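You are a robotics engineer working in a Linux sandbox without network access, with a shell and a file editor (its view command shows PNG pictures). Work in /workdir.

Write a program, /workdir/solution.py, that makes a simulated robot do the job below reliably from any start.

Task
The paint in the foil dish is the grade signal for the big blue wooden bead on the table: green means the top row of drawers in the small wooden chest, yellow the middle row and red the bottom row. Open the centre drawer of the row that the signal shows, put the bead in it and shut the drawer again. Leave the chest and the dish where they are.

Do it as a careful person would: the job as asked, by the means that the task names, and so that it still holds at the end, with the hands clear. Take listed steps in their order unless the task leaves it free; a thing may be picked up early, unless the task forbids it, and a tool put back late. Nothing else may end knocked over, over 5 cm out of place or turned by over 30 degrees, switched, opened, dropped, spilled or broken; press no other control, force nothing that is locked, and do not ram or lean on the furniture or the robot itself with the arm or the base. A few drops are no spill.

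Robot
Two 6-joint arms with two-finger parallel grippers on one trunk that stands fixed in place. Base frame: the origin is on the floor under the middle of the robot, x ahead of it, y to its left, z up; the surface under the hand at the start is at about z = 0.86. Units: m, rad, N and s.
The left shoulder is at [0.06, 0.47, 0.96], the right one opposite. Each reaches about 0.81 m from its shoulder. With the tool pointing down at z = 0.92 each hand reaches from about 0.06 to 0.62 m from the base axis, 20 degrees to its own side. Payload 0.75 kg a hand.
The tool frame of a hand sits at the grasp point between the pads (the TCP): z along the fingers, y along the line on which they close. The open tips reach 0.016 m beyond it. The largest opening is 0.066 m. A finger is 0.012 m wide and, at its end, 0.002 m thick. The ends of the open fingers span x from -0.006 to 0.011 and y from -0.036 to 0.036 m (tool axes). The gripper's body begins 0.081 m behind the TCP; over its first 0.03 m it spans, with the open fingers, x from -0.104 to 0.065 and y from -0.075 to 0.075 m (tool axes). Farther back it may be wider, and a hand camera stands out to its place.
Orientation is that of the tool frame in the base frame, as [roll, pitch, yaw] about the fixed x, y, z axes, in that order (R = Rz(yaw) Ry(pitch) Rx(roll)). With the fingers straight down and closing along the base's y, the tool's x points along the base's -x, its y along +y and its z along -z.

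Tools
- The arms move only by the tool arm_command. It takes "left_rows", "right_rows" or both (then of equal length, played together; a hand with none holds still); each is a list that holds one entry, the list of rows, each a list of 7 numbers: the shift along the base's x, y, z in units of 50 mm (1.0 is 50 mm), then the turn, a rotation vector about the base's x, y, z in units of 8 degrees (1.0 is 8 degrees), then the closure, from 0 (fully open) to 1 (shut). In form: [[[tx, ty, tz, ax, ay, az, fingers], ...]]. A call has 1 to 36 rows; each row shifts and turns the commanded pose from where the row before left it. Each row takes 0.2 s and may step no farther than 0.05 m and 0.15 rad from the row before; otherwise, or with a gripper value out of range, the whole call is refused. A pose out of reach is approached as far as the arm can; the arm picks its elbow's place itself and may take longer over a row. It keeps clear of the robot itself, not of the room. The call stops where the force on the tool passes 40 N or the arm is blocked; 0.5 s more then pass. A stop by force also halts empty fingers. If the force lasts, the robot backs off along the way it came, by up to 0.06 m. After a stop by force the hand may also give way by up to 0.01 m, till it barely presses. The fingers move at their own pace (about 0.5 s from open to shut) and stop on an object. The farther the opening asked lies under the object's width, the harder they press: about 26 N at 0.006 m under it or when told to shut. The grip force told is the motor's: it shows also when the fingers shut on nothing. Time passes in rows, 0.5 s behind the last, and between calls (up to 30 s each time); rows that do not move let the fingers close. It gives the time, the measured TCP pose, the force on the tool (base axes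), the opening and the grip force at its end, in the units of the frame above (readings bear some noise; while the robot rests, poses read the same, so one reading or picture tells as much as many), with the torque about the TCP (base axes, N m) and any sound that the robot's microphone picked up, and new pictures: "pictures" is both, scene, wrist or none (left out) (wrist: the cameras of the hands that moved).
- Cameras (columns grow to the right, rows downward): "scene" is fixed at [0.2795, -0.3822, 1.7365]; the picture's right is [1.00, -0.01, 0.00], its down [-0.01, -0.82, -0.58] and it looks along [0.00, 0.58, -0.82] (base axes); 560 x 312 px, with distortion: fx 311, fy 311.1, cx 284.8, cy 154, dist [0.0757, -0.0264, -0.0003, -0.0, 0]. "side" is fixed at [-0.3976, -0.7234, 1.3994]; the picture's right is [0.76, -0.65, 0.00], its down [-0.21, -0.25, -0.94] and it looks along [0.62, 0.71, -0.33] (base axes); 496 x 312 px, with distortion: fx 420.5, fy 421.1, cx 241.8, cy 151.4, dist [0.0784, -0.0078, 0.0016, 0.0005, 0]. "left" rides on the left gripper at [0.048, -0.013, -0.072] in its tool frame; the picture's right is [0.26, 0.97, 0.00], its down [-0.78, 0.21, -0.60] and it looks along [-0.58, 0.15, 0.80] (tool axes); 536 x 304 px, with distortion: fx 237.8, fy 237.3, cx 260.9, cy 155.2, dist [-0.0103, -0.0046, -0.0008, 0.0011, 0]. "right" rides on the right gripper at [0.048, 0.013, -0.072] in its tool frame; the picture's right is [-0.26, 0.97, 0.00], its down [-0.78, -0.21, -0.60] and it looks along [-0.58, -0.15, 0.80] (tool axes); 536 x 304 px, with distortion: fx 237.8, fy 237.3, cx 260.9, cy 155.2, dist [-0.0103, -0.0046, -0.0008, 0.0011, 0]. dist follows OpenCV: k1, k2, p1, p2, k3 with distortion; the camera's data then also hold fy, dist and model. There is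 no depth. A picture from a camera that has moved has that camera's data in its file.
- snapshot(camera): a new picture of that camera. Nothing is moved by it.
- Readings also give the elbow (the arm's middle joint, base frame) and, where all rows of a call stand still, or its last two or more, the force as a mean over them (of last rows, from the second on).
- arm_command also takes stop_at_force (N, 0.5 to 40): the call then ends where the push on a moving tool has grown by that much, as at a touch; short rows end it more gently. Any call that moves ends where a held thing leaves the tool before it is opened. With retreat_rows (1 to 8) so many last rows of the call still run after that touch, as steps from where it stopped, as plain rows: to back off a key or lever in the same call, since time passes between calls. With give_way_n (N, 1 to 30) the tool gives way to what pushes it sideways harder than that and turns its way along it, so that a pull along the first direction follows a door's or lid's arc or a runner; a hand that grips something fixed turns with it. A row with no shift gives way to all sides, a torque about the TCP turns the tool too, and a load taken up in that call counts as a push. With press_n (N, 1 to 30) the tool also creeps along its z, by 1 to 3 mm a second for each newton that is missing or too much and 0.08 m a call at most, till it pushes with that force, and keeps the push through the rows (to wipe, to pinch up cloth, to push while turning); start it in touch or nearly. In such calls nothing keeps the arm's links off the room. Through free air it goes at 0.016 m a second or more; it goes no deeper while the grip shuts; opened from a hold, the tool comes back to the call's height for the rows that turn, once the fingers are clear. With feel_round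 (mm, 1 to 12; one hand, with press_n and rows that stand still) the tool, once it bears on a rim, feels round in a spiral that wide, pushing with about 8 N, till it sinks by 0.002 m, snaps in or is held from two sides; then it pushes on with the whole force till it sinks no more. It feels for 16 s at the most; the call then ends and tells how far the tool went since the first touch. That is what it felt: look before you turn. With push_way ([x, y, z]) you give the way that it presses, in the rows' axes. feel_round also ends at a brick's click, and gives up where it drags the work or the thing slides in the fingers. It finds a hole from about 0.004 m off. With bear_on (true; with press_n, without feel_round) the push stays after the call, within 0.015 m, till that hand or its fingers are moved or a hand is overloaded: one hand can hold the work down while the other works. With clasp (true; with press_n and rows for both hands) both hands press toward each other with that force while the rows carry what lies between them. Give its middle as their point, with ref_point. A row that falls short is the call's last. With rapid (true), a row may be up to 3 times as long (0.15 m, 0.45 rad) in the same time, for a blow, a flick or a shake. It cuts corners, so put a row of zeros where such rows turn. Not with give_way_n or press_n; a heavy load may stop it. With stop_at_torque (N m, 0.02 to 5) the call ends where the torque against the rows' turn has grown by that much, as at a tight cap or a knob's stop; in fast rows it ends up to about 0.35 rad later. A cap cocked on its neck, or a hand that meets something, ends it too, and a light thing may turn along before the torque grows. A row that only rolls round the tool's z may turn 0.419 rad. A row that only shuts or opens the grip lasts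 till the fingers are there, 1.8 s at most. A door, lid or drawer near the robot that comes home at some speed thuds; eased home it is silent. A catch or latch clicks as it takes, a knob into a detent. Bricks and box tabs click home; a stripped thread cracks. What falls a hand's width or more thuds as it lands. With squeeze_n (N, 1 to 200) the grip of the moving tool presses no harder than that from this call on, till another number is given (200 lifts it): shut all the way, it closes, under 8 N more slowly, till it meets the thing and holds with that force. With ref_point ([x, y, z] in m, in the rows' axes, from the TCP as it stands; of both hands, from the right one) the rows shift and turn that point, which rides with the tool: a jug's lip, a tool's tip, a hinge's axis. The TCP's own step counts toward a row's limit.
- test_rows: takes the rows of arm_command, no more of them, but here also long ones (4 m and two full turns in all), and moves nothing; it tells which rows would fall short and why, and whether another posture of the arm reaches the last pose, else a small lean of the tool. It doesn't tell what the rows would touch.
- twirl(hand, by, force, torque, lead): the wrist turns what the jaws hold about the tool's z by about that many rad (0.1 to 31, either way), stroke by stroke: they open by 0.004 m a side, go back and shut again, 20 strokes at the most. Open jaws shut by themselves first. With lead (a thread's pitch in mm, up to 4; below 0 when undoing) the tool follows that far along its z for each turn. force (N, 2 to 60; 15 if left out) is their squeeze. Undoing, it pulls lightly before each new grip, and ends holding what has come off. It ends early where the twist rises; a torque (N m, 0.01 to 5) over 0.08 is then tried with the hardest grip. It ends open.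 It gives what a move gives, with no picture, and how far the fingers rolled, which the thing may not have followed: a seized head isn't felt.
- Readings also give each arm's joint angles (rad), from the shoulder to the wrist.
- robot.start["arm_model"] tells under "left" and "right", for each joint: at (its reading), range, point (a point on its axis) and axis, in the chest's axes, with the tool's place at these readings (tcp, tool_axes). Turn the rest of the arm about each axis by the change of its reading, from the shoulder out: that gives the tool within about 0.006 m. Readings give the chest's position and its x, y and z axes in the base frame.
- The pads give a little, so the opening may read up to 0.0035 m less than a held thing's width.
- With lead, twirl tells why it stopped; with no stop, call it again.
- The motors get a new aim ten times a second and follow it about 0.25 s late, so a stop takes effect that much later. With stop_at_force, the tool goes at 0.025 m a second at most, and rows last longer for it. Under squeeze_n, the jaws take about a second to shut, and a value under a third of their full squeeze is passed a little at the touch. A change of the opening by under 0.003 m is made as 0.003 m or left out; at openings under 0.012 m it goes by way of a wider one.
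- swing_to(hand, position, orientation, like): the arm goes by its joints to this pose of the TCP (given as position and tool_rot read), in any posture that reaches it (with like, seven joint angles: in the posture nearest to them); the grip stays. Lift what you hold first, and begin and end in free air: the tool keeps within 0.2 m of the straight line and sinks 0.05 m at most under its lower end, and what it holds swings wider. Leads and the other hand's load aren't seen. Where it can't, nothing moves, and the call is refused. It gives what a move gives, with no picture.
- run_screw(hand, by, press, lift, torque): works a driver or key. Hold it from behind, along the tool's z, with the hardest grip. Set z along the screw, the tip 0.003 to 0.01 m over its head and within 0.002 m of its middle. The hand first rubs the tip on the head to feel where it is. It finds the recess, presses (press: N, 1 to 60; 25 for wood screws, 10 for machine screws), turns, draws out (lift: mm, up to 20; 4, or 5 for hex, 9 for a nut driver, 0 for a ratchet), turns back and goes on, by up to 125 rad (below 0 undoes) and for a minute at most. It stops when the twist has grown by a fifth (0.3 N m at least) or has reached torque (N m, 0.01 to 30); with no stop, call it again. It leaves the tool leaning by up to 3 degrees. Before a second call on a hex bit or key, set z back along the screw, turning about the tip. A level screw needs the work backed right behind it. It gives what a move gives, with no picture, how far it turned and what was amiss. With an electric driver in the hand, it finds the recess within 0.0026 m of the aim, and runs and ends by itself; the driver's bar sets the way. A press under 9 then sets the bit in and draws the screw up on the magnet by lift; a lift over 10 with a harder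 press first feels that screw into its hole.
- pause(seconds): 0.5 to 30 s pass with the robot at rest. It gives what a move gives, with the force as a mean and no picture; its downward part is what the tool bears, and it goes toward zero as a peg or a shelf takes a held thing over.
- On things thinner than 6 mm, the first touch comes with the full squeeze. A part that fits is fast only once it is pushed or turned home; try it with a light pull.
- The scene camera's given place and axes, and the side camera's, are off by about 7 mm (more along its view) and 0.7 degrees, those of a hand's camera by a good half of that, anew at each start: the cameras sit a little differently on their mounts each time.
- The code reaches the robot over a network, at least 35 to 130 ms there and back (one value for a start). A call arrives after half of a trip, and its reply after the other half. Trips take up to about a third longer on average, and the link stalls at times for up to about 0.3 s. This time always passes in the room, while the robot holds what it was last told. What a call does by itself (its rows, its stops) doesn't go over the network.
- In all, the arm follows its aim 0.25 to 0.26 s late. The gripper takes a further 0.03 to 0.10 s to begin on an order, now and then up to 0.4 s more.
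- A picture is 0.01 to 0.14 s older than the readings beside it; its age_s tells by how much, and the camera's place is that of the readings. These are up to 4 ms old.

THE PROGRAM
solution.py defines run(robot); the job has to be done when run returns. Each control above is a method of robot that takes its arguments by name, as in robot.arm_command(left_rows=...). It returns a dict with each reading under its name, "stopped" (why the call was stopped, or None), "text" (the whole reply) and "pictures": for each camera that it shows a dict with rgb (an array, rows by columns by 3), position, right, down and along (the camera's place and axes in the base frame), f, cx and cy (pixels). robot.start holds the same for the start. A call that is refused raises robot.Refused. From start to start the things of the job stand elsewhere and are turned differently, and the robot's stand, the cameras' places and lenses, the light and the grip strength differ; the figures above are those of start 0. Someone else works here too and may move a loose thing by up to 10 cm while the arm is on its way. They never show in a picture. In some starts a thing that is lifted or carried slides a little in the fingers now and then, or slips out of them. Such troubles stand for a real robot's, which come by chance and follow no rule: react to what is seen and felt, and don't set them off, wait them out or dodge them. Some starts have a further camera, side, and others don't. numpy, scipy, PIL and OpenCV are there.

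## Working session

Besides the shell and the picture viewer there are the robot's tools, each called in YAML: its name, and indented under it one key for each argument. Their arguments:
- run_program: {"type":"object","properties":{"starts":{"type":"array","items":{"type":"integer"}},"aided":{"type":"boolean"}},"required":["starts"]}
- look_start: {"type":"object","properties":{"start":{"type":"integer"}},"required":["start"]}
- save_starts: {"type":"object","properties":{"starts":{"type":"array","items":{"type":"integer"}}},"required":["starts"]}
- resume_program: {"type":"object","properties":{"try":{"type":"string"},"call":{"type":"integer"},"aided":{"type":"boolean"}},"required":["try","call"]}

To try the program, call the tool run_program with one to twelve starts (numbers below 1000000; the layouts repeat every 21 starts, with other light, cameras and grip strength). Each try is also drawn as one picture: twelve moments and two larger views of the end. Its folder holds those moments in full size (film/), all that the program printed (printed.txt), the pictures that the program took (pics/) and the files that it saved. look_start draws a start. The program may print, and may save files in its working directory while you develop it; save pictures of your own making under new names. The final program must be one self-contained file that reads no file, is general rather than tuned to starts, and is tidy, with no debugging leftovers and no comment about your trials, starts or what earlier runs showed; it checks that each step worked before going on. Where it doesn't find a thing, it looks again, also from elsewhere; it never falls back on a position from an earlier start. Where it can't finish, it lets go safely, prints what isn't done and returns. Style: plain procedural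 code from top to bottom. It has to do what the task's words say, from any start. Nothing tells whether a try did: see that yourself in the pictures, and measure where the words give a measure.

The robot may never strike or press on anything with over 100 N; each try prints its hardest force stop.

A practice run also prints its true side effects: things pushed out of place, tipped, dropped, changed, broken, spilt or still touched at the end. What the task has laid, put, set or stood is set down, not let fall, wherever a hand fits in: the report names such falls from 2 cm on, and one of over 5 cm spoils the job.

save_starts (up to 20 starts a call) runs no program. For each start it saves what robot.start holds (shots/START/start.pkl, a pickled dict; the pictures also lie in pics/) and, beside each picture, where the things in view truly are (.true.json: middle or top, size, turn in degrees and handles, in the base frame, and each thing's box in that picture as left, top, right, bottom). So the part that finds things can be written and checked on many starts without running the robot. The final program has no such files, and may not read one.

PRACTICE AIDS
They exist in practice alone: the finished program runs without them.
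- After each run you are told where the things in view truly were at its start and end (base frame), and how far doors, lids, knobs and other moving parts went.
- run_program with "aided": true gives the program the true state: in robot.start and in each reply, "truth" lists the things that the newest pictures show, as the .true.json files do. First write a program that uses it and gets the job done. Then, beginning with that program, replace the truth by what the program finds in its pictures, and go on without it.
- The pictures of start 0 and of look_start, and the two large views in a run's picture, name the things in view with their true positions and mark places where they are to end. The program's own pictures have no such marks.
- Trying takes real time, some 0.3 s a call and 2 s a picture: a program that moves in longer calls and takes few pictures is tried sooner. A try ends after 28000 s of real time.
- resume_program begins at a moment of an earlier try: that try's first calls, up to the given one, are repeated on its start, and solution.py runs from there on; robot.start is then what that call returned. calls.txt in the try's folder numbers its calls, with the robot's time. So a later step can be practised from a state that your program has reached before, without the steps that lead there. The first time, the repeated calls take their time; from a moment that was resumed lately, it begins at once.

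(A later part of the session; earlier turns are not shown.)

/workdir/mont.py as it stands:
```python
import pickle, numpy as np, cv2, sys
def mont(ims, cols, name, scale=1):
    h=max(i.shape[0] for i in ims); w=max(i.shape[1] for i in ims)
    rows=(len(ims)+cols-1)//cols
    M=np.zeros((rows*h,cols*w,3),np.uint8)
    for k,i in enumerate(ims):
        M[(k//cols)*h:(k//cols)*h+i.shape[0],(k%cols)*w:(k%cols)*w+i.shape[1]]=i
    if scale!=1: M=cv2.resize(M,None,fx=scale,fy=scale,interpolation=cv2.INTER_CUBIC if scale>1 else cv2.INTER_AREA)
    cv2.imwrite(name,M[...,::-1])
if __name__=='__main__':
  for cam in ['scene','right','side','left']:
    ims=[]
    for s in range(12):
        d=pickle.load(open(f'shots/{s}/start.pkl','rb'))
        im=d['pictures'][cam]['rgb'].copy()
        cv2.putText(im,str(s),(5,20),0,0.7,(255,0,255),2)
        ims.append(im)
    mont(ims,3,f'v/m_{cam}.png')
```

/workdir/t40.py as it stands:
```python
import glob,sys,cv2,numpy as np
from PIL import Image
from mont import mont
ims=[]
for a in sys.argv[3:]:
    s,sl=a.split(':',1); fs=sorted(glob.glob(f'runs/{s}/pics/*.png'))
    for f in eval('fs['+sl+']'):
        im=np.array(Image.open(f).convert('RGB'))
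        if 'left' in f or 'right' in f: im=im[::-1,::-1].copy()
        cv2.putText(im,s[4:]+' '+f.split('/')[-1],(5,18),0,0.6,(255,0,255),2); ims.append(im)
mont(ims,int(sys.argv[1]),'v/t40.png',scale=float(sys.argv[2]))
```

run_program:
  starts: [2003,2004,2005,2006,2007,2008,2009,2010,2011,2012,2013,2014]

```text
start 2003: the program ran to its end; ended at 173 s after 87 calls; force stops 0; side effects: none; picture: runs/022_start2003/film.png
truly, at the start (base frame, m): blanks drawer middle [0.535, 0.04, 0.949], slid to 0.0 (shut 0.0, open 0.11); big bead middle [0.34, -0.16, 0.868], turned 180.0 degrees; badges drawer middle [0.535, -0.084, 1.013], slid to 0.0 (shut 0.0, open 0.11); pictures drawer middle [0.535, 0.164, 1.013], slid to 0.0 (shut 0.0, open 0.11); beads drawer middle [0.535, 0.04, 1.013], slid to 0.0 (shut 0.0, open 0.11); pegs drawer middle [0.535, -0.084, 0.949], slid to 0.0 (shut 0.0, open 0.11); buttons drawer middle [0.535, 0.164, 0.949], slid to 0.0 (shut 0.0, open 0.11); small wooden chest middle [0.54, 0.04, 0.959], turned 180.0 degrees; erasers drawer middle [0.535, -0.084, 0.885], slid to 0.0 (shut 0.0, open 0.11); foil dish middle [0.35, -0.34, 0.872], turned 180.0 degrees; corks drawer middle [0.535, 0.164, 0.885], slid to 0.0 (shut 0.0, open 0.11); spools drawer middle [0.535, 0.04, 0.885], slid to 0.0 (shut 0.0, open 0.11); glue stick cap middle [0.54, -0.32, 0.943], turned -90.0 degrees; blunt pencil middle [0.558, -0.223, 0.864], turned -91.0 degrees; blunt pencil middle [0.578, -0.191, 0.864], turned -97.0 degrees; glue stick middle [0.54, -0.32, 0.904], turned -90.0 degrees
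truly, at the end (base frame, m): blanks drawer middle [0.536, 0.039, 0.949], slid to 0.0 (shut 0.0, open 0.11); big bead middle [0.544, 0.039, 0.943], turned -130.0 degrees; foil dish middle [0.35, -0.34, 0.872], turned 180.0 degrees; glue stick cap middle [0.54, -0.32, 0.943], turned -90.0 degrees; rubber stamp middle [0.54, -0.42, 0.899], turned -102.0 degrees; glue stick middle [0.54, -0.32, 0.904], turned -90.0 degrees; pictures drawer middle [0.535, 0.163, 1.013], slid to 0.0 (shut 0.0, open 0.11); buttons drawer middle [0.535, 0.163, 0.949], slid to 0.0 (shut 0.0, open 0.11); flower painting middle [0.555, 0.32, 0.86], turned -169.0 degrees; wooden plaque middle [0.56, -0.54, 0.864], turned 180.0 degrees
truly, parts that move: blanks drawer slides from 0 (shut) to 110 (open) mm: 0 at the start, 0 to 104.6 on the way, 0 at the end; badges drawer slides from 0 (shut) to 110 (open) mm: 0 at the start, 0 to 0 on the way, 0 at the end; pictures drawer slides from 0 (shut) to 110 (open) mm: 0 at the start, 0 to 0 on the way, 0 at the end; beads drawer slides from 0 (shut) to 110 (open) mm: 0 at the start, 0 to 0 on the way, 0 at the end; pegs drawer slides from 0 (shut) to 110 (open) mm: 0 at the start, 0 to 0 on the way, 0 at the end; buttons drawer slides from 0 (shut) to 110 (open) mm: 0 at the start, 0 to 0 on the way, 0 at the end; erasers drawer slides from 0 (shut) to 110 (open) mm: 0 at the start, 0 to 0 on the way, 0 at the end; corks drawer slides from 0 (shut) to 110 (open) mm: 0 at the start, 0 to 0 on the way, 0 at the end
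The paint is yellow.
The bead is in its drawer and the drawer is shut.

start 2004: the program ran to its end; ended at 161 s after 89 calls; force stops 0; side effects: none; picture: runs/022_start2004/film.png
truly, at the start (base frame, m): blanks drawer middle [0.535, 0.04, 0.949], slid to 0.0 (shut 0.0, open 0.11); big bead middle [0.34, -0.16, 0.868], turned 180.0 degrees; pictures drawer middle [0.535, 0.164, 1.013], slid to 0.0 (shut 0.0, open 0.11); beads drawer middle [0.535, 0.04, 1.013], slid to 0.0 (shut 0.0, open 0.11); badges drawer middle [0.535, -0.084, 1.013], slid to 0.0 (shut 0.0, open 0.11); buttons drawer middle [0.535, 0.164, 0.949], slid to 0.0 (shut 0.0, open 0.11); pegs drawer middle [0.535, -0.084, 0.949], slid to 0.0 (shut 0.0, open 0.11); small wooden chest middle [0.54, 0.04, 0.959], turned 180.0 degrees; foil dish middle [0.35, -0.34, 0.872], turned 180.0 degrees; corks drawer middle [0.535, 0.164, 0.885], slid to 0.0 (shut 0.0, open 0.11); spools drawer middle [0.535, 0.04, 0.885], slid to 0.0 (shut 0.0, open 0.11); erasers drawer middle [0.535, -0.084, 0.885], slid to 0.0 (shut 0.0, open 0.11); glue stick cap middle [0.54, -0.32, 0.943], turned -90.0 degrees; glue stick middle [0.54, -0.32, 0.904], turned -90.0 degrees; blunt pencil middle [0.558, -0.223, 0.864], turned -91.0 degrees; blunt pencil middle [0.578, -0.191, 0.864], turned -97.0 degrees
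truly, at the end (base frame, m): blanks drawer middle [0.535, 0.039, 0.949], slid to 0.0 (shut 0.0, open 0.11); big bead middle [0.539, 0.039, 0.943], turned -131.0 degrees; foil dish middle [0.35, -0.34, 0.872], turned 180.0 degrees; glue stick cap middle [0.54, -0.32, 0.943], turned -90.0 degrees; rubber stamp middle [0.54, -0.42, 0.899], turned -102.0 degrees; glue stick middle [0.54, -0.32, 0.904], turned -90.0 degrees; pictures drawer middle [0.535, 0.163, 1.013], slid to 0.0 (shut 0.0, open 0.11); buttons drawer middle [0.535, 0.163, 0.949], slid to 0.0 (shut 0.0, open 0.11); flower painting middle [0.555, 0.32, 0.86], turned -169.0 degrees
truly, parts that move: blanks drawer slides from 0 (shut) to 110 (open) mm: 0 at the start, 0 to 102.4 on the way, 0 at the end; pictures drawer slides from 0 (shut) to 110 (open) mm: 0 at the start, 0 to 0 on the way, 0 at the end; beads drawer slides from 0 (shut) to 110 (open) mm: 0 at the start, 0 to 0 on the way, 0 at the end; badges drawer slides from 0 (shut) to 110 (open) mm: 0 at the start, 0 to 0 on the way, 0 at the end; buttons drawer slides from 0 (shut) to 110 (open) mm: 0 at the start, 0 to 0 on the way, 0 at the end; pegs drawer slides from 0 (shut) to 110 (open) mm: 0 at the start, 0 to 0 on the way, 0 at the end; corks drawer slides from 0 (shut) to 110 (open) mm: 0 at the start, 0 to 0 on the way, 0 at the end; spools drawer slides from 0 (shut) to 110 (open) mm: 0 at the start, 0 to 0 on the way, 0 at the end
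The paint is yellow.
The bead is in its drawer and the drawer is shut.

start 2005: the program ran to its end; ended at 164 s after 87 calls; force stops 0; side effects: none; picture: runs/022_start2005/film.png
truly, at the start (base frame, m): blanks drawer middle [0.535, 0.04, 0.949], slid to 0.0 (shut 0.0, open 0.11); big bead middle [0.34, -0.16, 0.868], turned 180.0 degrees; pictures drawer middle [0.535, 0.164, 1.013], slid to 0.0 (shut 0.0, open 0.11); beads drawer middle [0.535, 0.04, 1.013], slid to 0.0 (shut 0.0, open 0.11); badges drawer middle [0.535, -0.084, 1.013], slid to 0.0 (shut 0.0, open 0.11); buttons drawer middle [0.535, 0.164, 0.949], slid to 0.0 (shut 0.0, open 0.11); small wooden chest middle [0.54, 0.04, 0.959], turned 180.0 degrees; pegs drawer middle [0.535, -0.084, 0.949], slid to 0.0 (shut 0.0, open 0.11); foil dish middle [0.35, -0.34, 0.872], turned 180.0 degrees; corks drawer middle [0.535, 0.164, 0.885], slid to 0.0 (shut 0.0, open 0.11); spools drawer middle [0.535, 0.04, 0.885], slid to 0.0 (shut 0.0, open 0.11); erasers drawer middle [0.535, -0.084, 0.885], slid to 0.0 (shut 0.0, open 0.11); glue stick cap middle [0.54, -0.32, 0.943], turned -90.0 degrees; glue stick middle [0.54, -0.32, 0.904], turned -90.0 degrees; blunt pencil middle [0.558, -0.223, 0.864], turned -91.0 degrees
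truly, at the end (base frame, m): blanks drawer middle [0.535, 0.039, 0.949], slid to 0.0 (shut 0.0, open 0.11); big bead middle [0.514, 0.039, 0.945], turned -39.0 degrees; foil dish middle [0.35, -0.34, 0.872], turned 180.0 degrees; glue stick cap middle [0.54, -0.32, 0.943], turned -90.0 degrees; rubber stamp middle [0.54, -0.42, 0.899], turned -102.0 degrees; glue stick middle [0.54, -0.32, 0.904], turned -90.0 degrees; pictures drawer middle [0.535, 0.163, 1.013], slid to 0.0 (shut 0.0, open 0.11); buttons drawer middle [0.535, 0.163, 0.949], slid to 0.0 (shut 0.0, open 0.11); flower painting middle [0.555, 0.32, 0.86], turned -169.0 degrees; wooden plaque middle [0.56, -0.54, 0.864], turned 180.0 degrees
truly, parts that move: blanks drawer slides from 0 (shut) to 110 (open) mm: 0 at the start, 0 to 104.8 on the way, 0 at the end; pictures drawer slides from 0 (shut) to 110 (open) mm: 0 at the start, 0 to 0 on the way, 0 at the end; beads drawer slides from 0 (shut) to 110 (open) mm: 0 at the start, 0 to 0 on the way, 0 at the end; badges drawer slides from 0 (shut) to 110 (open) mm: 0 at the start, 0 to 0 on the way, 0 at the end; buttons drawer slides from 0 (shut) to 110 (open) mm: 0 at the start, 0 to 0 on the way, 0 at the end; pegs drawer slides from 0 (shut) to 110 (open) mm: 0 at the start, 0 to 0 on the way, 0 at the end; corks drawer slides from 0 (shut) to 110 (open) mm: 0 at the start, 0 to 0 on the way, 0 at the end; spools drawer slides from 0 (shut) to 110 (open) mm: 0 at the start, 0 to 0 on the way, 0 at the end
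The paint is yellow.
The bead is in its drawer and the drawer is shut.

start 2006: the program ran to its end; ended at 160 s after 85 calls; force stops 0; side effects: none; picture: runs/022_start2006/film.png
truly, at the start (base frame, m): blanks drawer middle [0.535, 0.04, 0.949], slid to 0.0 (shut 0.0, open 0.11); big bead middle [0.34, -0.16, 0.868], turned 180.0 degrees; pictures drawer middle [0.535, 0.164, 1.013], slid to 0.0 (shut 0.0, open 0.11); badges drawer middle [0.535, -0.084, 1.013], slid to 0.0 (shut 0.0, open 0.11); beads drawer middle [0.535, 0.04, 1.013], slid to 0.0 (shut 0.0, open 0.11); buttons drawer middle [0.535, 0.164, 0.949], slid to 0.0 (shut 0.0, open 0.11); pegs drawer middle [0.535, -0.084, 0.949], slid to 0.0 (shut 0.0, open 0.11); small wooden chest middle [0.54, 0.04, 0.959], turned 180.0 degrees; foil dish middle [0.35, -0.34, 0.872], turned 180.0 degrees; corks drawer middle [0.535, 0.164, 0.885], slid to 0.0 (shut 0.0, open 0.11); erasers drawer middle [0.535, -0.084, 0.885], slid to 0.0 (shut 0.0, open 0.11); spools drawer middle [0.535, 0.04, 0.885], slid to 0.0 (shut 0.0, open 0.11); glue stick cap middle [0.54, -0.32, 0.943], turned -90.0 degrees; blunt pencil middle [0.558, -0.223, 0.864], turned -91.0 degrees; glue stick middle [0.54, -0.32, 0.904], turned -90.0 degrees; blunt pencil middle [0.578, -0.191, 0.864], turned -97.0 degrees
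truly, at the end (base frame, m): blanks drawer middle [0.535, 0.039, 0.949], slid to 0.0001 (shut 0.0, open 0.11); big bead middle [0.537, 0.04, 0.943], turned -128.0 degrees; foil dish middle [0.35, -0.34, 0.872], turned 180.0 degrees; glue stick cap middle [0.54, -0.32, 0.943], turned -90.0 degrees; rubber stamp middle [0.54, -0.42, 0.899], turned -102.0 degrees; glue stick middle [0.54, -0.32, 0.904], turned -90.0 degrees; pictures drawer middle [0.535, 0.163, 1.013], slid to 0.0 (shut 0.0, open 0.11); flower painting middle [0.555, 0.32, 0.86], turned -169.0 degrees; buttons drawer middle [0.535, 0.163, 0.949], slid to 0.0 (shut 0.0, open 0.11)
truly, parts that move: blanks drawer slides from 0 (shut) to 110 (open) mm: 0 at the start, 0 to 103.2 on the way, 0.1 at the end; pictures drawer slides from 0 (shut) to 110 (open) mm: 0 at the start, 0 to 0 on the way, 0 at the end; badges drawer slides from 0 (shut) to 110 (open) mm: 0 at the start, 0 to 0 on the way, 0 at the end; beads drawer slides from 0 (shut) to 110 (open) mm: 0 at the start, 0 to 0 on the way, 0 at the end; buttons drawer slides from 0 (shut) to 110 (open) mm: 0 at the start, 0 to 0 on the way, 0 at the end; pegs drawer slides from 0 (shut) to 110 (open) mm: 0 at the start, 0 to 0 on the way, 0 at the end; corks drawer slides from 0 (shut) to 110 (open) mm: 0 at the start, 0 to 0 on the way, 0 at the end; erasers drawer slides from 0 (shut) to 110 (open) mm: 0 at the start, 0 to 0 on the way, 0 at the end
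The paint is yellow.
The bead is in its drawer and the drawer is shut.

start 2007: the program ran to its end; ended at 162 s after 86 calls; force stops 0; side effects: none; picture: runs/022_start2007/film.png
truly, at the start (base frame, m): blanks drawer middle [0.535, 0.04, 0.949], slid to 0.0 (shut 0.0, open 0.11); big bead middle [0.34, -0.16, 0.868], turned -180.0 degrees; pictures drawer middle [0.535, 0.164, 1.013], slid to 0.0 (shut 0.0, open 0.11); beads drawer middle [0.535, 0.04, 1.013], slid to 0.0 (shut 0.0, open 0.11); badges drawer middle [0.535, -0.084, 1.013], slid to 0.0 (shut 0.0, open 0.11); buttons drawer middle [0.535, 0.164, 0.949], slid to 0.0 (shut 0.0, open 0.11); small wooden chest middle [0.54, 0.04, 0.959], turned -180.0 degrees; pegs drawer middle [0.535, -0.084, 0.949], slid to 0.0 (shut 0.0, open 0.11); foil dish middle [0.35, -0.34, 0.872], turned -180.0 degrees; corks drawer middle [0.535, 0.164, 0.885], slid to 0.0 (shut 0.0, open 0.11); spools drawer middle [0.535, 0.04, 0.885], slid to 0.0 (shut 0.0, open 0.11); erasers drawer middle [0.535, -0.084, 0.885], slid to 0.0 (shut 0.0, open 0.11); glue stick cap middle [0.54, -0.32, 0.943], turned -90.0 degrees; glue stick middle [0.54, -0.32, 0.904], turned -90.0 degrees; blunt pencil middle [0.558, -0.222, 0.864], turned -91.0 degrees; blunt pencil middle [0.578, -0.191, 0.864], turned -97.0 degrees
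truly, at the end (base frame, m): blanks drawer middle [0.535, 0.039, 0.949], slid to 0.0 (shut 0.0, open 0.11); big bead middle [0.517, 0.04, 0.945], turned -51.0 degrees; foil dish middle [0.35, -0.34, 0.872], turned -180.0 degrees; glue stick cap middle [0.54, -0.32, 0.943], turned -90.0 degrees; rubber stamp middle [0.54, -0.42, 0.899], turned -102.0 degrees; glue stick middle [0.54, -0.32, 0.904], turned -90.0 degrees; pictures drawer middle [0.535, 0.163, 1.013], slid to 0.0 (shut 0.0, open 0.11); buttons drawer middle [0.535, 0.163, 0.949], slid to 0.0 (shut 0.0, open 0.11); flower painting middle [0.555, 0.32, 0.86], turned -169.0 degrees; wooden plaque middle [0.56, -0.54, 0.864], turned -180.0 degrees
truly, parts that move: blanks drawer slides from 0 (shut) to 110 (open) mm: 0 at the start, 0 to 102.5 on the way, 0 at the end; pictures drawer slides from 0 (shut) to 110 (open) mm: 0 at the start, 0 to 0 on the way, 0 at the end; beads drawer slides from 0 (shut) to 110 (open) mm: 0 at the start, 0 to 0 on the way, 0 at the end; badges drawer slides from 0 (shut) to 110 (open) mm: 0 at the start, 0 to 0 on the way, 0 at the end; buttons drawer slides from 0 (shut) to 110 (open) mm: 0 at the start, 0 to 0 on the way, 0 at the end; pegs drawer slides from 0 (shut) to 110 (open) mm: 0 at the start, 0 to 0 on the way, 0 at the end; corks drawer slides from 0 (shut) to 110 (open) mm: 0 at the start, 0 to 0 on the way, 0 at the end; spools drawer slides from 0 (shut) to 110 (open) mm: 0 at the start, 0 to 0 on the way, 0 at the end
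The paint is yellow.
The bead is in its drawer and the drawer is shut.

start 2008: the program ran to its end; ended at 176 s after 100 calls; force stops 0; side effects: none; picture: runs/022_start2008/film.png
truly, at the start (base frame, m): blanks drawer middle [0.535, 0.04, 0.949], slid to 0.0 (shut 0.0, open 0.11); big bead middle [0.34, -0.16, 0.868], turned -180.0 degrees; pictures drawer middle [0.535, 0.164, 1.013], slid to 0.0 (shut 0.0, open 0.11); beads drawer middle [0.535, 0.04, 1.013], slid to 0.0 (shut 0.0, open 0.11); badges drawer middle [0.535, -0.084, 1.013], slid to 0.0 (shut 0.0, open 0.11); buttons drawer middle [0.535, 0.164, 0.949], slid to 0.0 (shut 0.0, open 0.11); small wooden chest middle [0.54, 0.04, 0.959], turned -180.0 degrees; pegs drawer middle [0.535, -0.084, 0.949], slid to 0.0 (shut 0.0, open 0.11); foil dish middle [0.35, -0.34, 0.872], turned -180.0 degrees; corks drawer middle [0.535, 0.164, 0.885], slid to 0.0 (shut 0.0, open 0.11); spools drawer middle [0.535, 0.04, 0.885], slid to 0.0 (shut 0.0, open 0.11); glue stick cap middle [0.54, -0.32, 0.943], turned -90.0 degrees; erasers drawer middle [0.535, -0.084, 0.885], slid to 0.0 (shut 0.0, open 0.11); glue stick middle [0.54, -0.32, 0.904], turned -90.0 degrees; blunt pencil middle [0.558, -0.222, 0.864], turned -91.0 degrees
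truly, at the end (base frame, m): blanks drawer middle [0.535, 0.039, 0.949], slid to 0.0 (shut 0.0, open 0.11); foil dish middle [0.35, -0.34, 0.872], turned -180.0 degrees; glue stick cap middle [0.54, -0.32, 0.943], turned -90.0 degrees; rubber stamp middle [0.54, -0.42, 0.899], turned -102.0 degrees; glue stick middle [0.54, -0.32, 0.904], turned -90.0 degrees; pictures drawer middle [0.535, 0.163, 1.013], slid to 0.0 (shut 0.0, open 0.11); buttons drawer middle [0.535, 0.163, 0.949], slid to 0.0 (shut 0.0, open 0.11); flower painting middle [0.555, 0.32, 0.86], turned -169.0 degrees; wooden plaque middle [0.56, -0.54, 0.864], turned -180.0 degrees
truly, parts that move: blanks drawer slides from 0 (shut) to 110 (open) mm: 0 at the start, 0 to 101.9 on the way, 0 at the end; pictures drawer slides from 0 (shut) to 110 (open) mm: 0 at the start, 0 to 0 on the way, 0 at the end; beads drawer slides from 0 (shut) to 110 (open) mm: 0 at the start, 0 to 0 on the way, 0 at the end; badges drawer slides from 0 (shut) to 110 (open) mm: 0 at the start, 0 to 0 on the way, 0 at the end; buttons drawer slides from 0 (shut) to 110 (open) mm: 0 at the start, 0 to 0 on the way, 0 at the end; pegs drawer slides from 0 (shut) to 110 (open) mm: 0 at the start, 0 to 0 on the way, 0 at the end; corks drawer slides from 0 (shut) to 110 (open) mm: 0 at the start, 0 to 0 on the way, 0 at the end; spools drawer slides from 0 (shut) to 110 (open) mm: 0 at the start, 0 to 0 on the way, 0 at the end
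The paint is yellow.
The bead is in its drawer and the drawer is shut.

start 2009: the program ran to its end; ended at 180 s after 100 calls; force stops 0; side effects: none; picture: runs/022_start2009/film.png
truly, at the start (base frame, m): blanks drawer middle [0.535, 0.04, 0.949], slid to 0.0 (shut 0.0, open 0.11); big bead middle [0.34, -0.16, 0.868], turned -180.0 degrees; pictures drawer middle [0.535, 0.164, 1.013], slid to 0.0 (shut 0.0, open 0.11); badges drawer middle [0.535, -0.084, 1.013], slid to 0.0 (shut 0.0, open 0.11); beads drawer middle [0.535, 0.04, 1.013], slid to 0.0 (shut 0.0, open 0.11); buttons drawer middle [0.535, 0.164, 0.949], slid to 0.0 (shut 0.0, open 0.11); pegs drawer middle [0.535, -0.084, 0.949], slid to 0.0 (shut 0.0, open 0.11); small wooden chest middle [0.54, 0.04, 0.959], turned -180.0 degrees; foil dish middle [0.35, -0.34, 0.872], turned -180.0 degrees; corks drawer middle [0.535, 0.164, 0.885], slid to 0.0 (shut 0.0, open 0.11); erasers drawer middle [0.535, -0.084, 0.885], slid to 0.0 (shut 0.0, open 0.11); spools drawer middle [0.535, 0.04, 0.885], slid to 0.0 (shut 0.0, open 0.11); glue stick cap middle [0.54, -0.32, 0.943], turned -90.0 degrees; blunt pencil middle [0.558, -0.222, 0.864], turned -91.0 degrees; glue stick middle [0.54, -0.32, 0.904], turned -90.0 degrees; blunt pencil middle [0.578, -0.191, 0.864], turned -97.0 degrees
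truly, at the end (base frame, m): blanks drawer middle [0.536, 0.039, 0.949], slid to 0.0 (shut 0.0, open 0.11); big bead middle [0.562, 0.039, 0.945], turned -20.0 degrees; foil dish middle [0.35, -0.34, 0.872], turned -180.0 degrees; glue stick cap middle [0.54, -0.32, 0.943], turned -90.0 degrees; rubber stamp middle [0.54, -0.42, 0.899], turned -102.0 degrees; pictures drawer middle [0.535, 0.163, 1.013], slid to 0.0 (shut 0.0, open 0.11); glue stick middle [0.54, -0.32, 0.904], turned -90.0 degrees; buttons drawer middle [0.535, 0.163, 0.949], slid to 0.0 (shut 0.0, open 0.11); flower painting middle [0.555, 0.32, 0.86], turned -169.0 degrees
truly, parts that move: blanks drawer slides from 0 (shut) to 110 (open) mm: 0 at the start, 0 to 103.6 on the way, 0 at the end; pictures drawer slides from 0 (shut) to 110 (open) mm: 0 at the start, 0 to 0 on the way, 0 at the end; badges drawer slides from 0 (shut) to 110 (open) mm: 0 at the start, 0 to 0 on the way, 0 at the end; beads drawer slides from 0 (shut) to 110 (open) mm: 0 at the start, 0 to 0 on the way, 0 at the end; buttons drawer slides from 0 (shut) to 110 (open) mm: 0 at the start, 0 to 0 on the way, 0 at the end; pegs drawer slides from 0 (shut) to 110 (open) mm: 0 at the start, 0 to 0 on the way, 0 at the end; corks drawer slides from 0 (shut) to 110 (open) mm: 0 at the start, 0 to 0 on the way, 0 at the end; erasers drawer slides from 0 (shut) to 110 (open) mm: 0 at the start, 0 to 0 on the way, 0 at the end
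The paint is yellow.
The bead is in its drawer and the drawer is shut.

start 2010: the program ran to its end; ended at 162 s after 89 calls; force stops 0; side effects: none; picture: runs/022_start2010/film.png
truly, at the start (base frame, m): blanks drawer middle [0.535, 0.04, 0.949], slid to 0.0 (shut 0.0, open 0.11); big bead middle [0.34, -0.16, 0.868], turned 180.0 degrees; badges drawer middle [0.535, -0.084, 1.013], slid to 0.0 (shut 0.0, open 0.11); beads drawer middle [0.535, 0.04, 1.013], slid to 0.0 (shut 0.0, open 0.11); pictures drawer middle [0.535, 0.164, 1.013], slid to 0.0 (shut 0.0, open 0.11); pegs drawer middle [0.535, -0.084, 0.949], slid to 0.0 (shut 0.0, open 0.11); buttons drawer middle [0.535, 0.164, 0.949], slid to 0.0 (shut 0.0, open 0.11); small wooden chest middle [0.54, 0.04, 0.959], turned 180.0 degrees; erasers drawer middle [0.535, -0.084, 0.885], slid to 0.0 (shut 0.0, open 0.11); spools drawer middle [0.535, 0.04, 0.885], slid to 0.0 (shut 0.0, open 0.11); corks drawer middle [0.535, 0.164, 0.885], slid to 0.0 (shut 0.0, open 0.11); foil dish middle [0.35, -0.34, 0.872], turned 180.0 degrees; glue stick cap middle [0.54, -0.32, 0.943], turned -90.0 degrees; blunt pencil middle [0.558, -0.223, 0.864], turned -91.0 degrees; blunt pencil middle [0.578, -0.191, 0.864], turned -97.0 degrees; glue stick middle [0.54, -0.32, 0.904], turned -90.0 degrees
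truly, at the end (base frame, m): blanks drawer middle [0.535, 0.04, 0.949], slid to 0.0 (shut 0.0, open 0.11); big bead middle [0.541, 0.04, 0.943], turned -129.0 degrees; foil dish middle [0.35, -0.34, 0.872], turned 180.0 degrees; glue stick cap middle [0.54, -0.32, 0.943], turned -90.0 degrees; rubber stamp middle [0.54, -0.42, 0.899], turned -102.0 degrees; glue stick middle [0.54, -0.32, 0.904], turned -90.0 degrees; pictures drawer middle [0.535, 0.164, 1.013], slid to 0.0 (shut 0.0, open 0.11); buttons drawer middle [0.535, 0.164, 0.949], slid to 0.0 (shut 0.0, open 0.11); flower painting middle [0.555, 0.32, 0.86], turned -169.0 degrees; wooden plaque middle [0.56, -0.54, 0.864], turned 180.0 degrees
truly, parts that move: blanks drawer slides from 0 (shut) to 110 (open) mm: 0 at the start, 0 to 104.1 on the way, 0 at the end; badges drawer slides from 0 (shut) to 110 (open) mm: 0 at the start, 0 to 0 on the way, 0 at the end; beads drawer slides from 0 (shut) to 110 (open) mm: 0 at the start, 0 to 0 on the way, 0 at the end; pictures drawer slides from 0 (shut) to 110 (open) mm: 0 at the start, 0 to 0 on the way, 0 at the end; pegs drawer slides from 0 (shut) to 110 (open) mm: 0 at the start, 0 to 0 on the way, 0 at the end; buttons drawer slides from 0 (shut) to 110 (open) mm: 0 at the start, 0 to 0 on the way, 0 at the end; erasers drawer slides from 0 (shut) to 110 (open) mm: 0 at the start, 0 to 0 on the way, 0 at the end; spools drawer slides from 0 (shut) to 110 (open) mm: 0 at the start, 0 to 0 on the way, 0 at the end
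The paint is yellow.
The bead is in its drawer and the drawer is shut.

start 2011: the program ran to its end; ended at 156 s after 90 calls; force stops 0; side effects: none; picture: runs/022_start2011/film.png
truly, at the start (base frame, m): blanks drawer middle [0.535, 0.04, 0.949], slid to 0.0 (shut 0.0, open 0.11); big bead middle [0.34, -0.16, 0.868], turned 180.0 degrees; badges drawer middle [0.535, -0.084, 1.013], slid to 0.0 (shut 0.0, open 0.11); pegs drawer middle [0.535, -0.084, 0.949], slid to 0.0 (shut 0.0, open 0.11); beads drawer middle [0.535, 0.04, 1.013], slid to 0.0 (shut 0.0, open 0.11); foil dish middle [0.35, -0.34, 0.872], turned 180.0 degrees; small wooden chest middle [0.54, 0.04, 0.959], turned 180.0 degrees; erasers drawer middle [0.535, -0.084, 0.885], slid to 0.0 (shut 0.0, open 0.11); glue stick cap middle [0.54, -0.32, 0.943], turned -90.0 degrees; pictures drawer middle [0.535, 0.164, 1.013], slid to 0.0 (shut 0.0, open 0.11); flower painting middle [0.555, 0.32, 0.86], turned -169.0 degrees; spools drawer middle [0.535, 0.04, 0.885], slid to 0.0 (shut 0.0, open 0.11); glue stick middle [0.54, -0.32, 0.904], turned -90.0 degrees; blunt pencil middle [0.558, -0.223, 0.864], turned -91.0 degrees; buttons drawer middle [0.535, 0.164, 0.949], slid to 0.0 (shut 0.0, open 0.11); blunt pencil middle [0.578, -0.191, 0.864], turned -97.0 degrees
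truly, at the end (base frame, m): blanks drawer middle [0.535, 0.039, 0.949], slid to 0.0 (shut 0.0, open 0.11); big bead middle [0.541, 0.04, 0.943], turned -131.0 degrees; foil dish middle [0.35, -0.34, 0.872], turned 180.0 degrees; glue stick cap middle [0.54, -0.32, 0.943], turned -90.0 degrees; rubber stamp middle [0.54, -0.42, 0.899], turned -102.0 degrees; glue stick middle [0.54, -0.32, 0.904], turned -90.0 degrees; pictures drawer middle [0.535, 0.163, 1.013], slid to 0.0 (shut 0.0, open 0.11); buttons drawer middle [0.535, 0.163, 0.949], slid to 0.0 (shut 0.0, open 0.11); flower painting middle [0.555, 0.32, 0.86], turned -169.0 degrees
truly, parts that move: blanks drawer slides from 0 (shut) to 110 (open) mm: 0 at the start, 0 to 102.8 on the way, 0 at the end; badges drawer slides from 0 (shut) to 110 (open) mm: 0 at the start, 0 to 0 on the way, 0 at the end; pegs drawer slides from 0 (shut) to 110 (open) mm: 0 at the start, 0 to 0 on the way, 0 at the end; beads drawer slides from 0 (shut) to 110 (open) mm: 0 at the start, 0 to 0 on the way, 0 at the end; erasers drawer slides from 0 (shut) to 110 (open) mm: 0 at the start, 0 to 0 on the way, 0 at the end; pictures drawer slides from 0 (shut) to 110 (open) mm: 0 at the start, 0 to 0 on the way, 0 at the end; spools drawer slides from 0 (shut) to 110 (open) mm: 0 at the start, 0 to 0 on the way, 0 at the end; buttons drawer slides from 0 (shut) to 110 (open) mm: 0 at the start, 0 to 0 on the way, 0 at the end
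The paint is yellow.
The bead is in its drawer and the drawer is shut.

start 2012: the program ran to its end; ended at 166 s after 87 calls; force stops 0; side effects: none; picture: runs/022_start2012/film.png
truly, at the start (base frame, m): blanks drawer middle [0.535, 0.04, 0.949], slid to 0.0 (shut 0.0, open 0.11); big bead middle [0.34, -0.16, 0.868], turned 180.0 degrees; badges drawer middle [0.535, -0.084, 1.013], slid to 0.0 (shut 0.0, open 0.11); pictures drawer middle [0.535, 0.164, 1.013], slid to 0.0 (shut 0.0, open 0.11); beads drawer middle [0.535, 0.04, 1.013], slid to 0.0 (shut 0.0, open 0.11); pegs drawer middle [0.535, -0.084, 0.949], slid to 0.0 (shut 0.0, open 0.11); buttons drawer middle [0.535, 0.164, 0.949], slid to 0.0 (shut 0.0, open 0.11); small wooden chest middle [0.54, 0.04, 0.959], turned 180.0 degrees; foil dish middle [0.35, -0.34, 0.872], turned 180.0 degrees; erasers drawer middle [0.535, -0.084, 0.885], slid to 0.0 (shut 0.0, open 0.11); corks drawer middle [0.535, 0.164, 0.885], slid to 0.0 (shut 0.0, open 0.11); spools drawer middle [0.535, 0.04, 0.885], slid to 0.0 (shut 0.0, open 0.11); glue stick cap middle [0.54, -0.32, 0.943], turned -90.0 degrees; blunt pencil middle [0.558, -0.223, 0.864], turned -91.0 degrees; glue stick middle [0.54, -0.32, 0.904], turned -90.0 degrees; blunt pencil middle [0.578, -0.191, 0.864], turned -97.0 degrees
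truly, at the end (base frame, m): blanks drawer middle [0.535, 0.039, 0.949], slid to 0.0 (shut 0.0, open 0.11); big bead middle [0.53, 0.04, 0.943], turned -133.0 degrees; foil dish middle [0.35, -0.34, 0.872], turned 180.0 degrees; glue stick cap middle [0.54, -0.32, 0.943], turned -90.0 degrees; rubber stamp middle [0.54, -0.42, 0.899], turned -102.0 degrees; glue stick middle [0.54, -0.32, 0.904], turned -90.0 degrees; pictures drawer middle [0.535, 0.163, 1.013], slid to 0.0 (shut 0.0, open 0.11); buttons drawer middle [0.535, 0.163, 0.949], slid to 0.0 (shut 0.0, open 0.11); flower painting middle [0.555, 0.32, 0.86], turned -169.0 degrees; wooden plaque middle [0.56, -0.54, 0.864], turned 180.0 degrees
truly, parts that move: blanks drawer slides from 0 (shut) to 110 (open) mm: 0 at the start, 0 to 103.7 on the way, 0 at the end; badges drawer slides from 0 (shut) to 110 (open) mm: 0 at the start, 0 to 0 on the way, 0 at the end; pictures drawer slides from 0 (shut) to 110 (open) mm: 0 at the start, 0 to 0 on the way, 0 at the end; beads drawer slides from 0 (shut) to 110 (open) mm: 0 at the start, 0 to 0 on the way, 0 at the end; pegs drawer slides from 0 (shut) to 110 (open) mm: 0 at the start, 0 to 0 on the way, 0 at the end; buttons drawer slides from 0 (shut) to 110 (open) mm: 0 at the start, 0 to 0 on the way, 0 at the end; erasers drawer slides from 0 (shut) to 110 (open) mm: 0 at the start, 0 to 0 on the way, 0 at the end; corks drawer slides from 0 (shut) to 110 (open) mm: 0 at the start, 0 to 0 on the way, 0 at the end
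The paint is yellow.
The bead is in its drawer and the drawer is shut.

start 2013: the program ran to its end; ended at 166 s after 89 calls; force stops 0; side effects: none; picture: runs/022_start2013/film.png
truly, at the start (base frame, m): blanks drawer middle [0.535, 0.04, 0.949], slid to 0.0 (shut 0.0, open 0.11); big bead middle [0.34, -0.16, 0.868], turned -180.0 degrees; badges drawer middle [0.535, -0.084, 1.013], slid to 0.0 (shut 0.0, open 0.11); pegs drawer middle [0.535, -0.084, 0.949], slid to 0.0 (shut 0.0, open 0.11); beads drawer middle [0.535, 0.04, 1.013], slid to 0.0 (shut 0.0, open 0.11); foil dish middle [0.35, -0.34, 0.872], turned -180.0 degrees; small wooden chest middle [0.54, 0.04, 0.959], turned -180.0 degrees; erasers drawer middle [0.535, -0.084, 0.885], slid to 0.0 (shut 0.0, open 0.11); glue stick cap middle [0.54, -0.32, 0.943], turned -90.0 degrees; pictures drawer middle [0.535, 0.164, 1.013], slid to 0.0 (shut 0.0, open 0.11); flower painting middle [0.555, 0.32, 0.86], turned -169.0 degrees; glue stick middle [0.54, -0.32, 0.904], turned -90.0 degrees; spools drawer middle [0.535, 0.04, 0.885], slid to 0.0 (shut 0.0, open 0.11); blunt pencil middle [0.558, -0.222, 0.864], turned -91.0 degrees; buttons drawer middle [0.535, 0.164, 0.949], slid to 0.0 (shut 0.0, open 0.11); blunt pencil middle [0.578, -0.191, 0.864], turned -97.0 degrees
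truly, at the end (base frame, m): blanks drawer middle [0.536, 0.039, 0.949], slid to 0.0 (shut 0.0, open 0.11); big bead middle [0.539, 0.037, 0.943], turned -126.0 degrees; foil dish middle [0.35, -0.34, 0.872], turned -180.0 degrees; glue stick cap middle [0.54, -0.32, 0.943], turned -90.0 degrees; rubber stamp middle [0.54, -0.42, 0.899], turned -102.0 degrees; glue stick middle [0.54, -0.32, 0.904], turned -90.0 degrees; pictures drawer middle [0.535, 0.163, 1.013], slid to 0.0 (shut 0.0, open 0.11); flower painting middle [0.555, 0.32, 0.86], turned -169.0 degrees; buttons drawer middle [0.535, 0.163, 0.949], slid to 0.0 (shut 0.0, open 0.11)
truly, parts that move: blanks drawer slides from 0 (shut) to 110 (open) mm: 0 at the start, 0 to 105.3 on the way, 0 at the end; badges drawer slides from 0 (shut) to 110 (open) mm: 0 at the start, 0 to 0 on the way, 0 at the end; pegs drawer slides from 0 (shut) to 110 (open) mm: 0 at the start, 0 to 0 on the way, 0 at the end; beads drawer slides from 0 (shut) to 110 (open) mm: 0 at the start, 0 to 0 on the way, 0 at the end; erasers drawer slides from 0 (shut) to 110 (open) mm: 0 at the start, 0 to 0 on the way, 0 at the end; pictures drawer slides from 0 (shut) to 110 (open) mm: 0 at the start, 0 to 0 on the way, 0 at the end; spools drawer slides from 0 (shut) to 110 (open) mm: 0 at the start, 0 to 0 on the way, 0 at the end; buttons drawer slides from 0 (shut) to 110 (open) mm: 0 at the start, 0 to 0 on the way, 0 at the end
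The paint is yellow.
The bead is in its drawer and the drawer is shut.

start 2014: the program ran to its end; ended at 168 s after 91 calls; force stops 0; side effects: none; picture: runs/022_start2014/film.png
truly, at the start (base frame, m): blanks drawer middle [0.535, 0.04, 0.949], slid to 0.0 (shut 0.0, open 0.11); big bead middle [0.34, -0.16, 0.868], turned 180.0 degrees; pictures drawer middle [0.535, 0.164, 1.013], slid to 0.0 (shut 0.0, open 0.11); badges drawer middle [0.535, -0.084, 1.013], slid to 0.0 (shut 0.0, open 0.11); beads drawer middle [0.535, 0.04, 1.013], slid to 0.0 (shut 0.0, open 0.11); buttons drawer middle [0.535, 0.164, 0.949], slid to 0.0 (shut 0.0, open 0.11); pegs drawer middle [0.535, -0.084, 0.949], slid to 0.0 (shut 0.0, open 0.11); small wooden chest middle [0.54, 0.04, 0.959], turned 180.0 degrees; foil dish middle [0.35, -0.34, 0.872], turned 180.0 degrees; corks drawer middle [0.535, 0.164, 0.885], slid to 0.0 (shut 0.0, open 0.11); erasers drawer middle [0.535, -0.084, 0.885], slid to 0.0 (shut 0.0, open 0.11); spools drawer middle [0.535, 0.04, 0.885], slid to 0.0 (shut 0.0, open 0.11); glue stick cap middle [0.54, -0.32, 0.943], turned -90.0 degrees; glue stick middle [0.54, -0.32, 0.904], turned -90.0 degrees; blunt pencil middle [0.558, -0.223, 0.864], turned -91.0 degrees; blunt pencil middle [0.578, -0.191, 0.864], turned -97.0 degrees
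truly, at the end (base frame, m): blanks drawer middle [0.536, 0.039, 0.949], slid to 0.0 (shut 0.0, open 0.11); big bead middle [0.538, 0.039, 0.943], turned -135.0 degrees; foil dish middle [0.35, -0.34, 0.872], turned 180.0 degrees; glue stick cap middle [0.54, -0.32, 0.943], turned -90.0 degrees; rubber stamp middle [0.54, -0.42, 0.899], turned -102.0 degrees; glue stick middle [0.54, -0.32, 0.904], turned -90.0 degrees; pictures drawer middle [0.535, 0.163, 1.013], slid to 0.0 (shut 0.0, open 0.11); flower painting middle [0.555, 0.32, 0.86], turned -169.0 degrees; wooden plaque middle [0.56, -0.54, 0.864], turned 180.0 degrees; buttons drawer middle [0.535, 0.163, 0.949], slid to 0.0 (shut 0.0, open 0.11)
truly, parts that move: blanks drawer slides from 0 (shut) to 110 (open) mm: 0 at the start, 0 to 105.1 on the way, 0 at the end; pictures drawer slides from 0 (shut) to 110 (open) mm: 0 at the start, 0 to 0 on the way, 0 at the end; badges drawer slides from 0 (shut) to 110 (open) mm: 0 at the start, 0 to 0 on the way, 0 at the end; beads drawer slides from 0 (shut) to 110 (open) mm: 0 at the start, 0 to 0 on the way, 0 at the end; buttons drawer slides from 0 (shut) to 110 (open) mm: 0 at the start, 0 to 0 on the way, 0 at the end; pegs drawer slides from 0 (shut) to 110 (open) mm: 0 at the start, 0 to 0 on the way, 0 at the end; corks drawer slides from 0 (shut) to 110 (open) mm: 0 at the start, 0 to 0 on the way, 0 at the end; erasers drawer slides from 0 (shut) to 110 (open) mm: 0 at the start, 0 to 0 on the way, 0 at the end
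The paint is yellow.
The bead is in its drawer and the drawer is shut.
```

```bash
cd /workdir && md5sum solution.py && ls runs | grep 022 && ls runs/022_start2008 runs/022_start2008/pics | head -80 && cat runs/022_start2008/printed.txt && python t40.py 3 0.9 022_start2008:-8:-2
```

```text
e8e758d6be0285c737e8d86c429f5997  solution.py
022_start2003
022_start2004
022_start2005
022_start2006
022_start2007
022_start2008
022_start2009
022_start2010
022_start2011
022_start2012
022_start2013
022_start2014
runs/022_start2008:
calls.txt
film
film.png
pics
printed.txt
solution.py

runs/022_start2008/pics:
000_left.json
000_left.png
000_right.json
000_right.png
000_scene.json
000_scene.png
000_side.json
000_side.png
002_left.json
002_left.png
006_right.json
006_right.png
008_left.json
008_left.png
009_right.json
009_right.png
011_scene.json
011_scene.png
012_side.json
012_side.png
015_left.json
015_left.png
018_left.json
018_left.png
020_left.json
020_left.png
039_left.json
039_left.png
041_left.json
041_left.png
044_left.json
044_left.png
046_left.json
046_left.png
050_left.json
050_left.png
054_left.json
054_left.png
058_left.json
058_left.png
061_left.json
061_left.png
065_left.json
065_left.png
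070_left.json
070_left.png
076_left.json
076_left.png
094_left.json
094_left.png
096_left.json
096_left.png
099_left.json
099_left.png
101_left.json
101_left.png
120_left.json
120_left.png
The paint is yellow.
The bead is in its drawer and the drawer is shut.
```

View /workdir/v/t40.png

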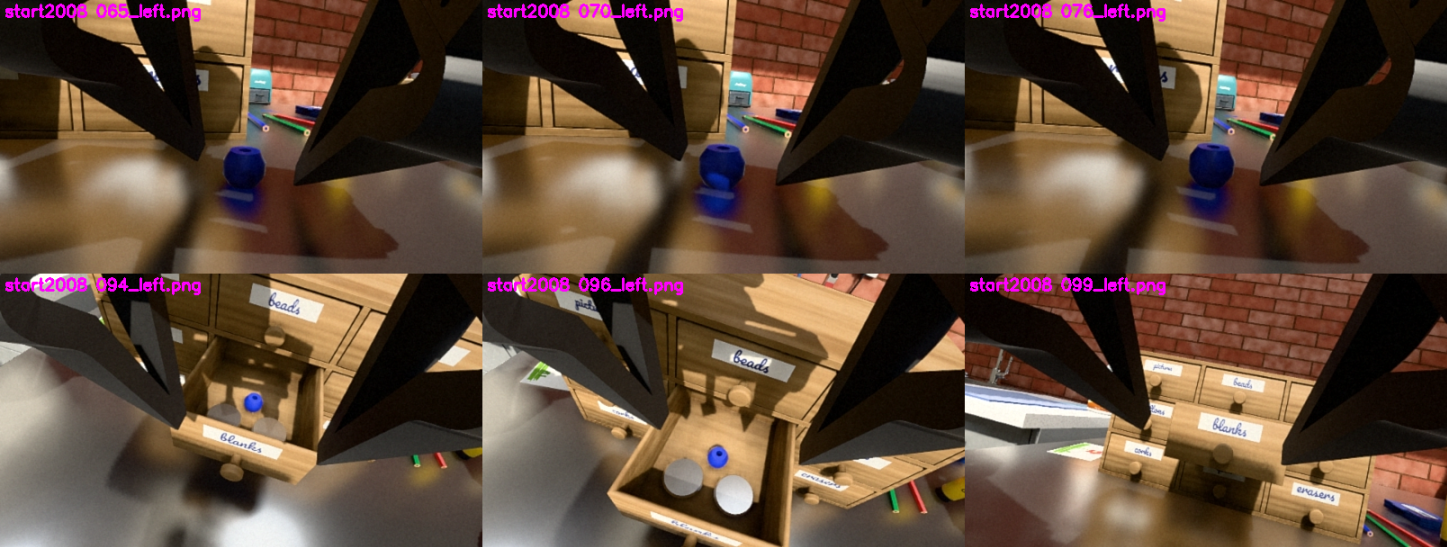

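```bash
cd /workdir && for s in 2003 2004 2005 2006 2007 2008 2009 2010 2011 2012 2013 2014; do echo "$s $(wc -l < runs/022_start$s/calls.txt) $(ls runs/022_start$s/pics/*.png | wc -l) $(tr '\n' '|' < runs/022_start$s/printed.txt) $(md5sum < runs/022_start$s/solution.py)"; done; cut -c1-170 runs/022_start2008/calls.txt | sed -n 36,100p; python t40.py 5 0.6 022_start2008:12:27 022_start2009:12:27
```

```text
2003 87 26 The paint is yellow.|The bead is in its drawer and the drawer is shut.| e8e758d6be0285c737e8d86c429f5997  -
2004 89 26 The paint is yellow.|The bead is in its drawer and the drawer is shut.| e8e758d6be0285c737e8d86c429f5997  -
2005 87 26 The paint is yellow.|The bead is in its drawer and the drawer is shut.| e8e758d6be0285c737e8d86c429f5997  -
2006 85 26 The paint is yellow.|The bead is in its drawer and the drawer is shut.| e8e758d6be0285c737e8d86c429f5997  -
2007 86 26 The paint is yellow.|The bead is in its drawer and the drawer is shut.| e8e758d6be0285c737e8d86c429f5997  -
2008 100 29 The paint is yellow.|The bead is in its drawer and the drawer is shut.| e8e758d6be0285c737e8d86c429f5997  -
2009 100 29 The paint is yellow.|The bead is in its drawer and the drawer is shut.| e8e758d6be0285c737e8d86c429f5997  -
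2010 89 27 The paint is yellow.|The bead is in its drawer and the drawer is shut.| e8e758d6be0285c737e8d86c429f5997  -
2011 90 26 The paint is yellow.|The bead is in its drawer and the drawer is shut.| e8e758d6be0285c737e8d86c429f5997  -
2012 87 26 The paint is yellow.|The bead is in its drawer and the drawer is shut.| e8e758d6be0285c737e8d86c429f5997  -
2013 89 26 The paint is yellow.|The bead is in its drawer and the drawer is shut.| e8e758d6be0285c737e8d86c429f5997  -
2014 91 27 The paint is yellow.|The bead is in its drawer and the drawer is shut.| e8e758d6be0285c737e8d86c429f5997  -
36 75.9 s arm_command
37 76.7 s arm_command
38 90.1 s arm_command
39 93.7 s arm_command
40 94.5 s arm_command
41 95.9 s arm_command
42 96.8 s arm_command
43 97.6 s arm_command
44 99.4 s arm_command
45 101.7 s arm_command
46 102.5 s arm_command
47 104.1 s arm_command
48 104.9 s arm_command
49 105.8 s arm_command
50 107.0 s arm_command
51 107.8 s arm_command
52 108.6 s arm_command
53 109.4 s arm_command
54 110.2 s arm_command
55 111.0 s arm_command
56 111.9 s arm_command
57 112.7 s arm_command
58 113.5 s arm_command
59 114.4 s arm_command
60 115.2 s arm_command
61 116.0 s arm_command
62 116.8 s arm_command
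63 118.6 s arm_command
64 121.0 s arm_command
65 124.2 s arm_command
66 125.0 s arm_command
67 126.4 s arm_command
68 127.2 s arm_command
69 128.7 s arm_command
70 129.5 s arm_command
71 130.5 s arm_command
72 131.4 s arm_command
73 132.6 s arm_command
74 135.2 s arm_command
75 136.5 s arm_command
76 138.1 s arm_command
77 138.9 s arm_command
78 140.6 s arm_command
79 141.4 s arm_command
80 144.4 s arm_command
81 145.2 s arm_command
82 147.2 s arm_command
83 148.0 s arm_command
84 149.4 s arm_command
85 150.2 s arm_command
86 151.5 s arm_command
87 152.2 s arm_command
88 153.7 s arm_command
89 155.1 s arm_command
90 156.7 s arm_command
91 158.3 s arm_command
92 159.9 s arm_command
93 161.5 s arm_command
94 163.1 s arm_command
95 164.7 s arm_command
96 166.0 s arm_command
97 167.6 s arm_command
98 170.2 s arm_command
99 171.1 s arm_command
100 175.9 s arm_command
```

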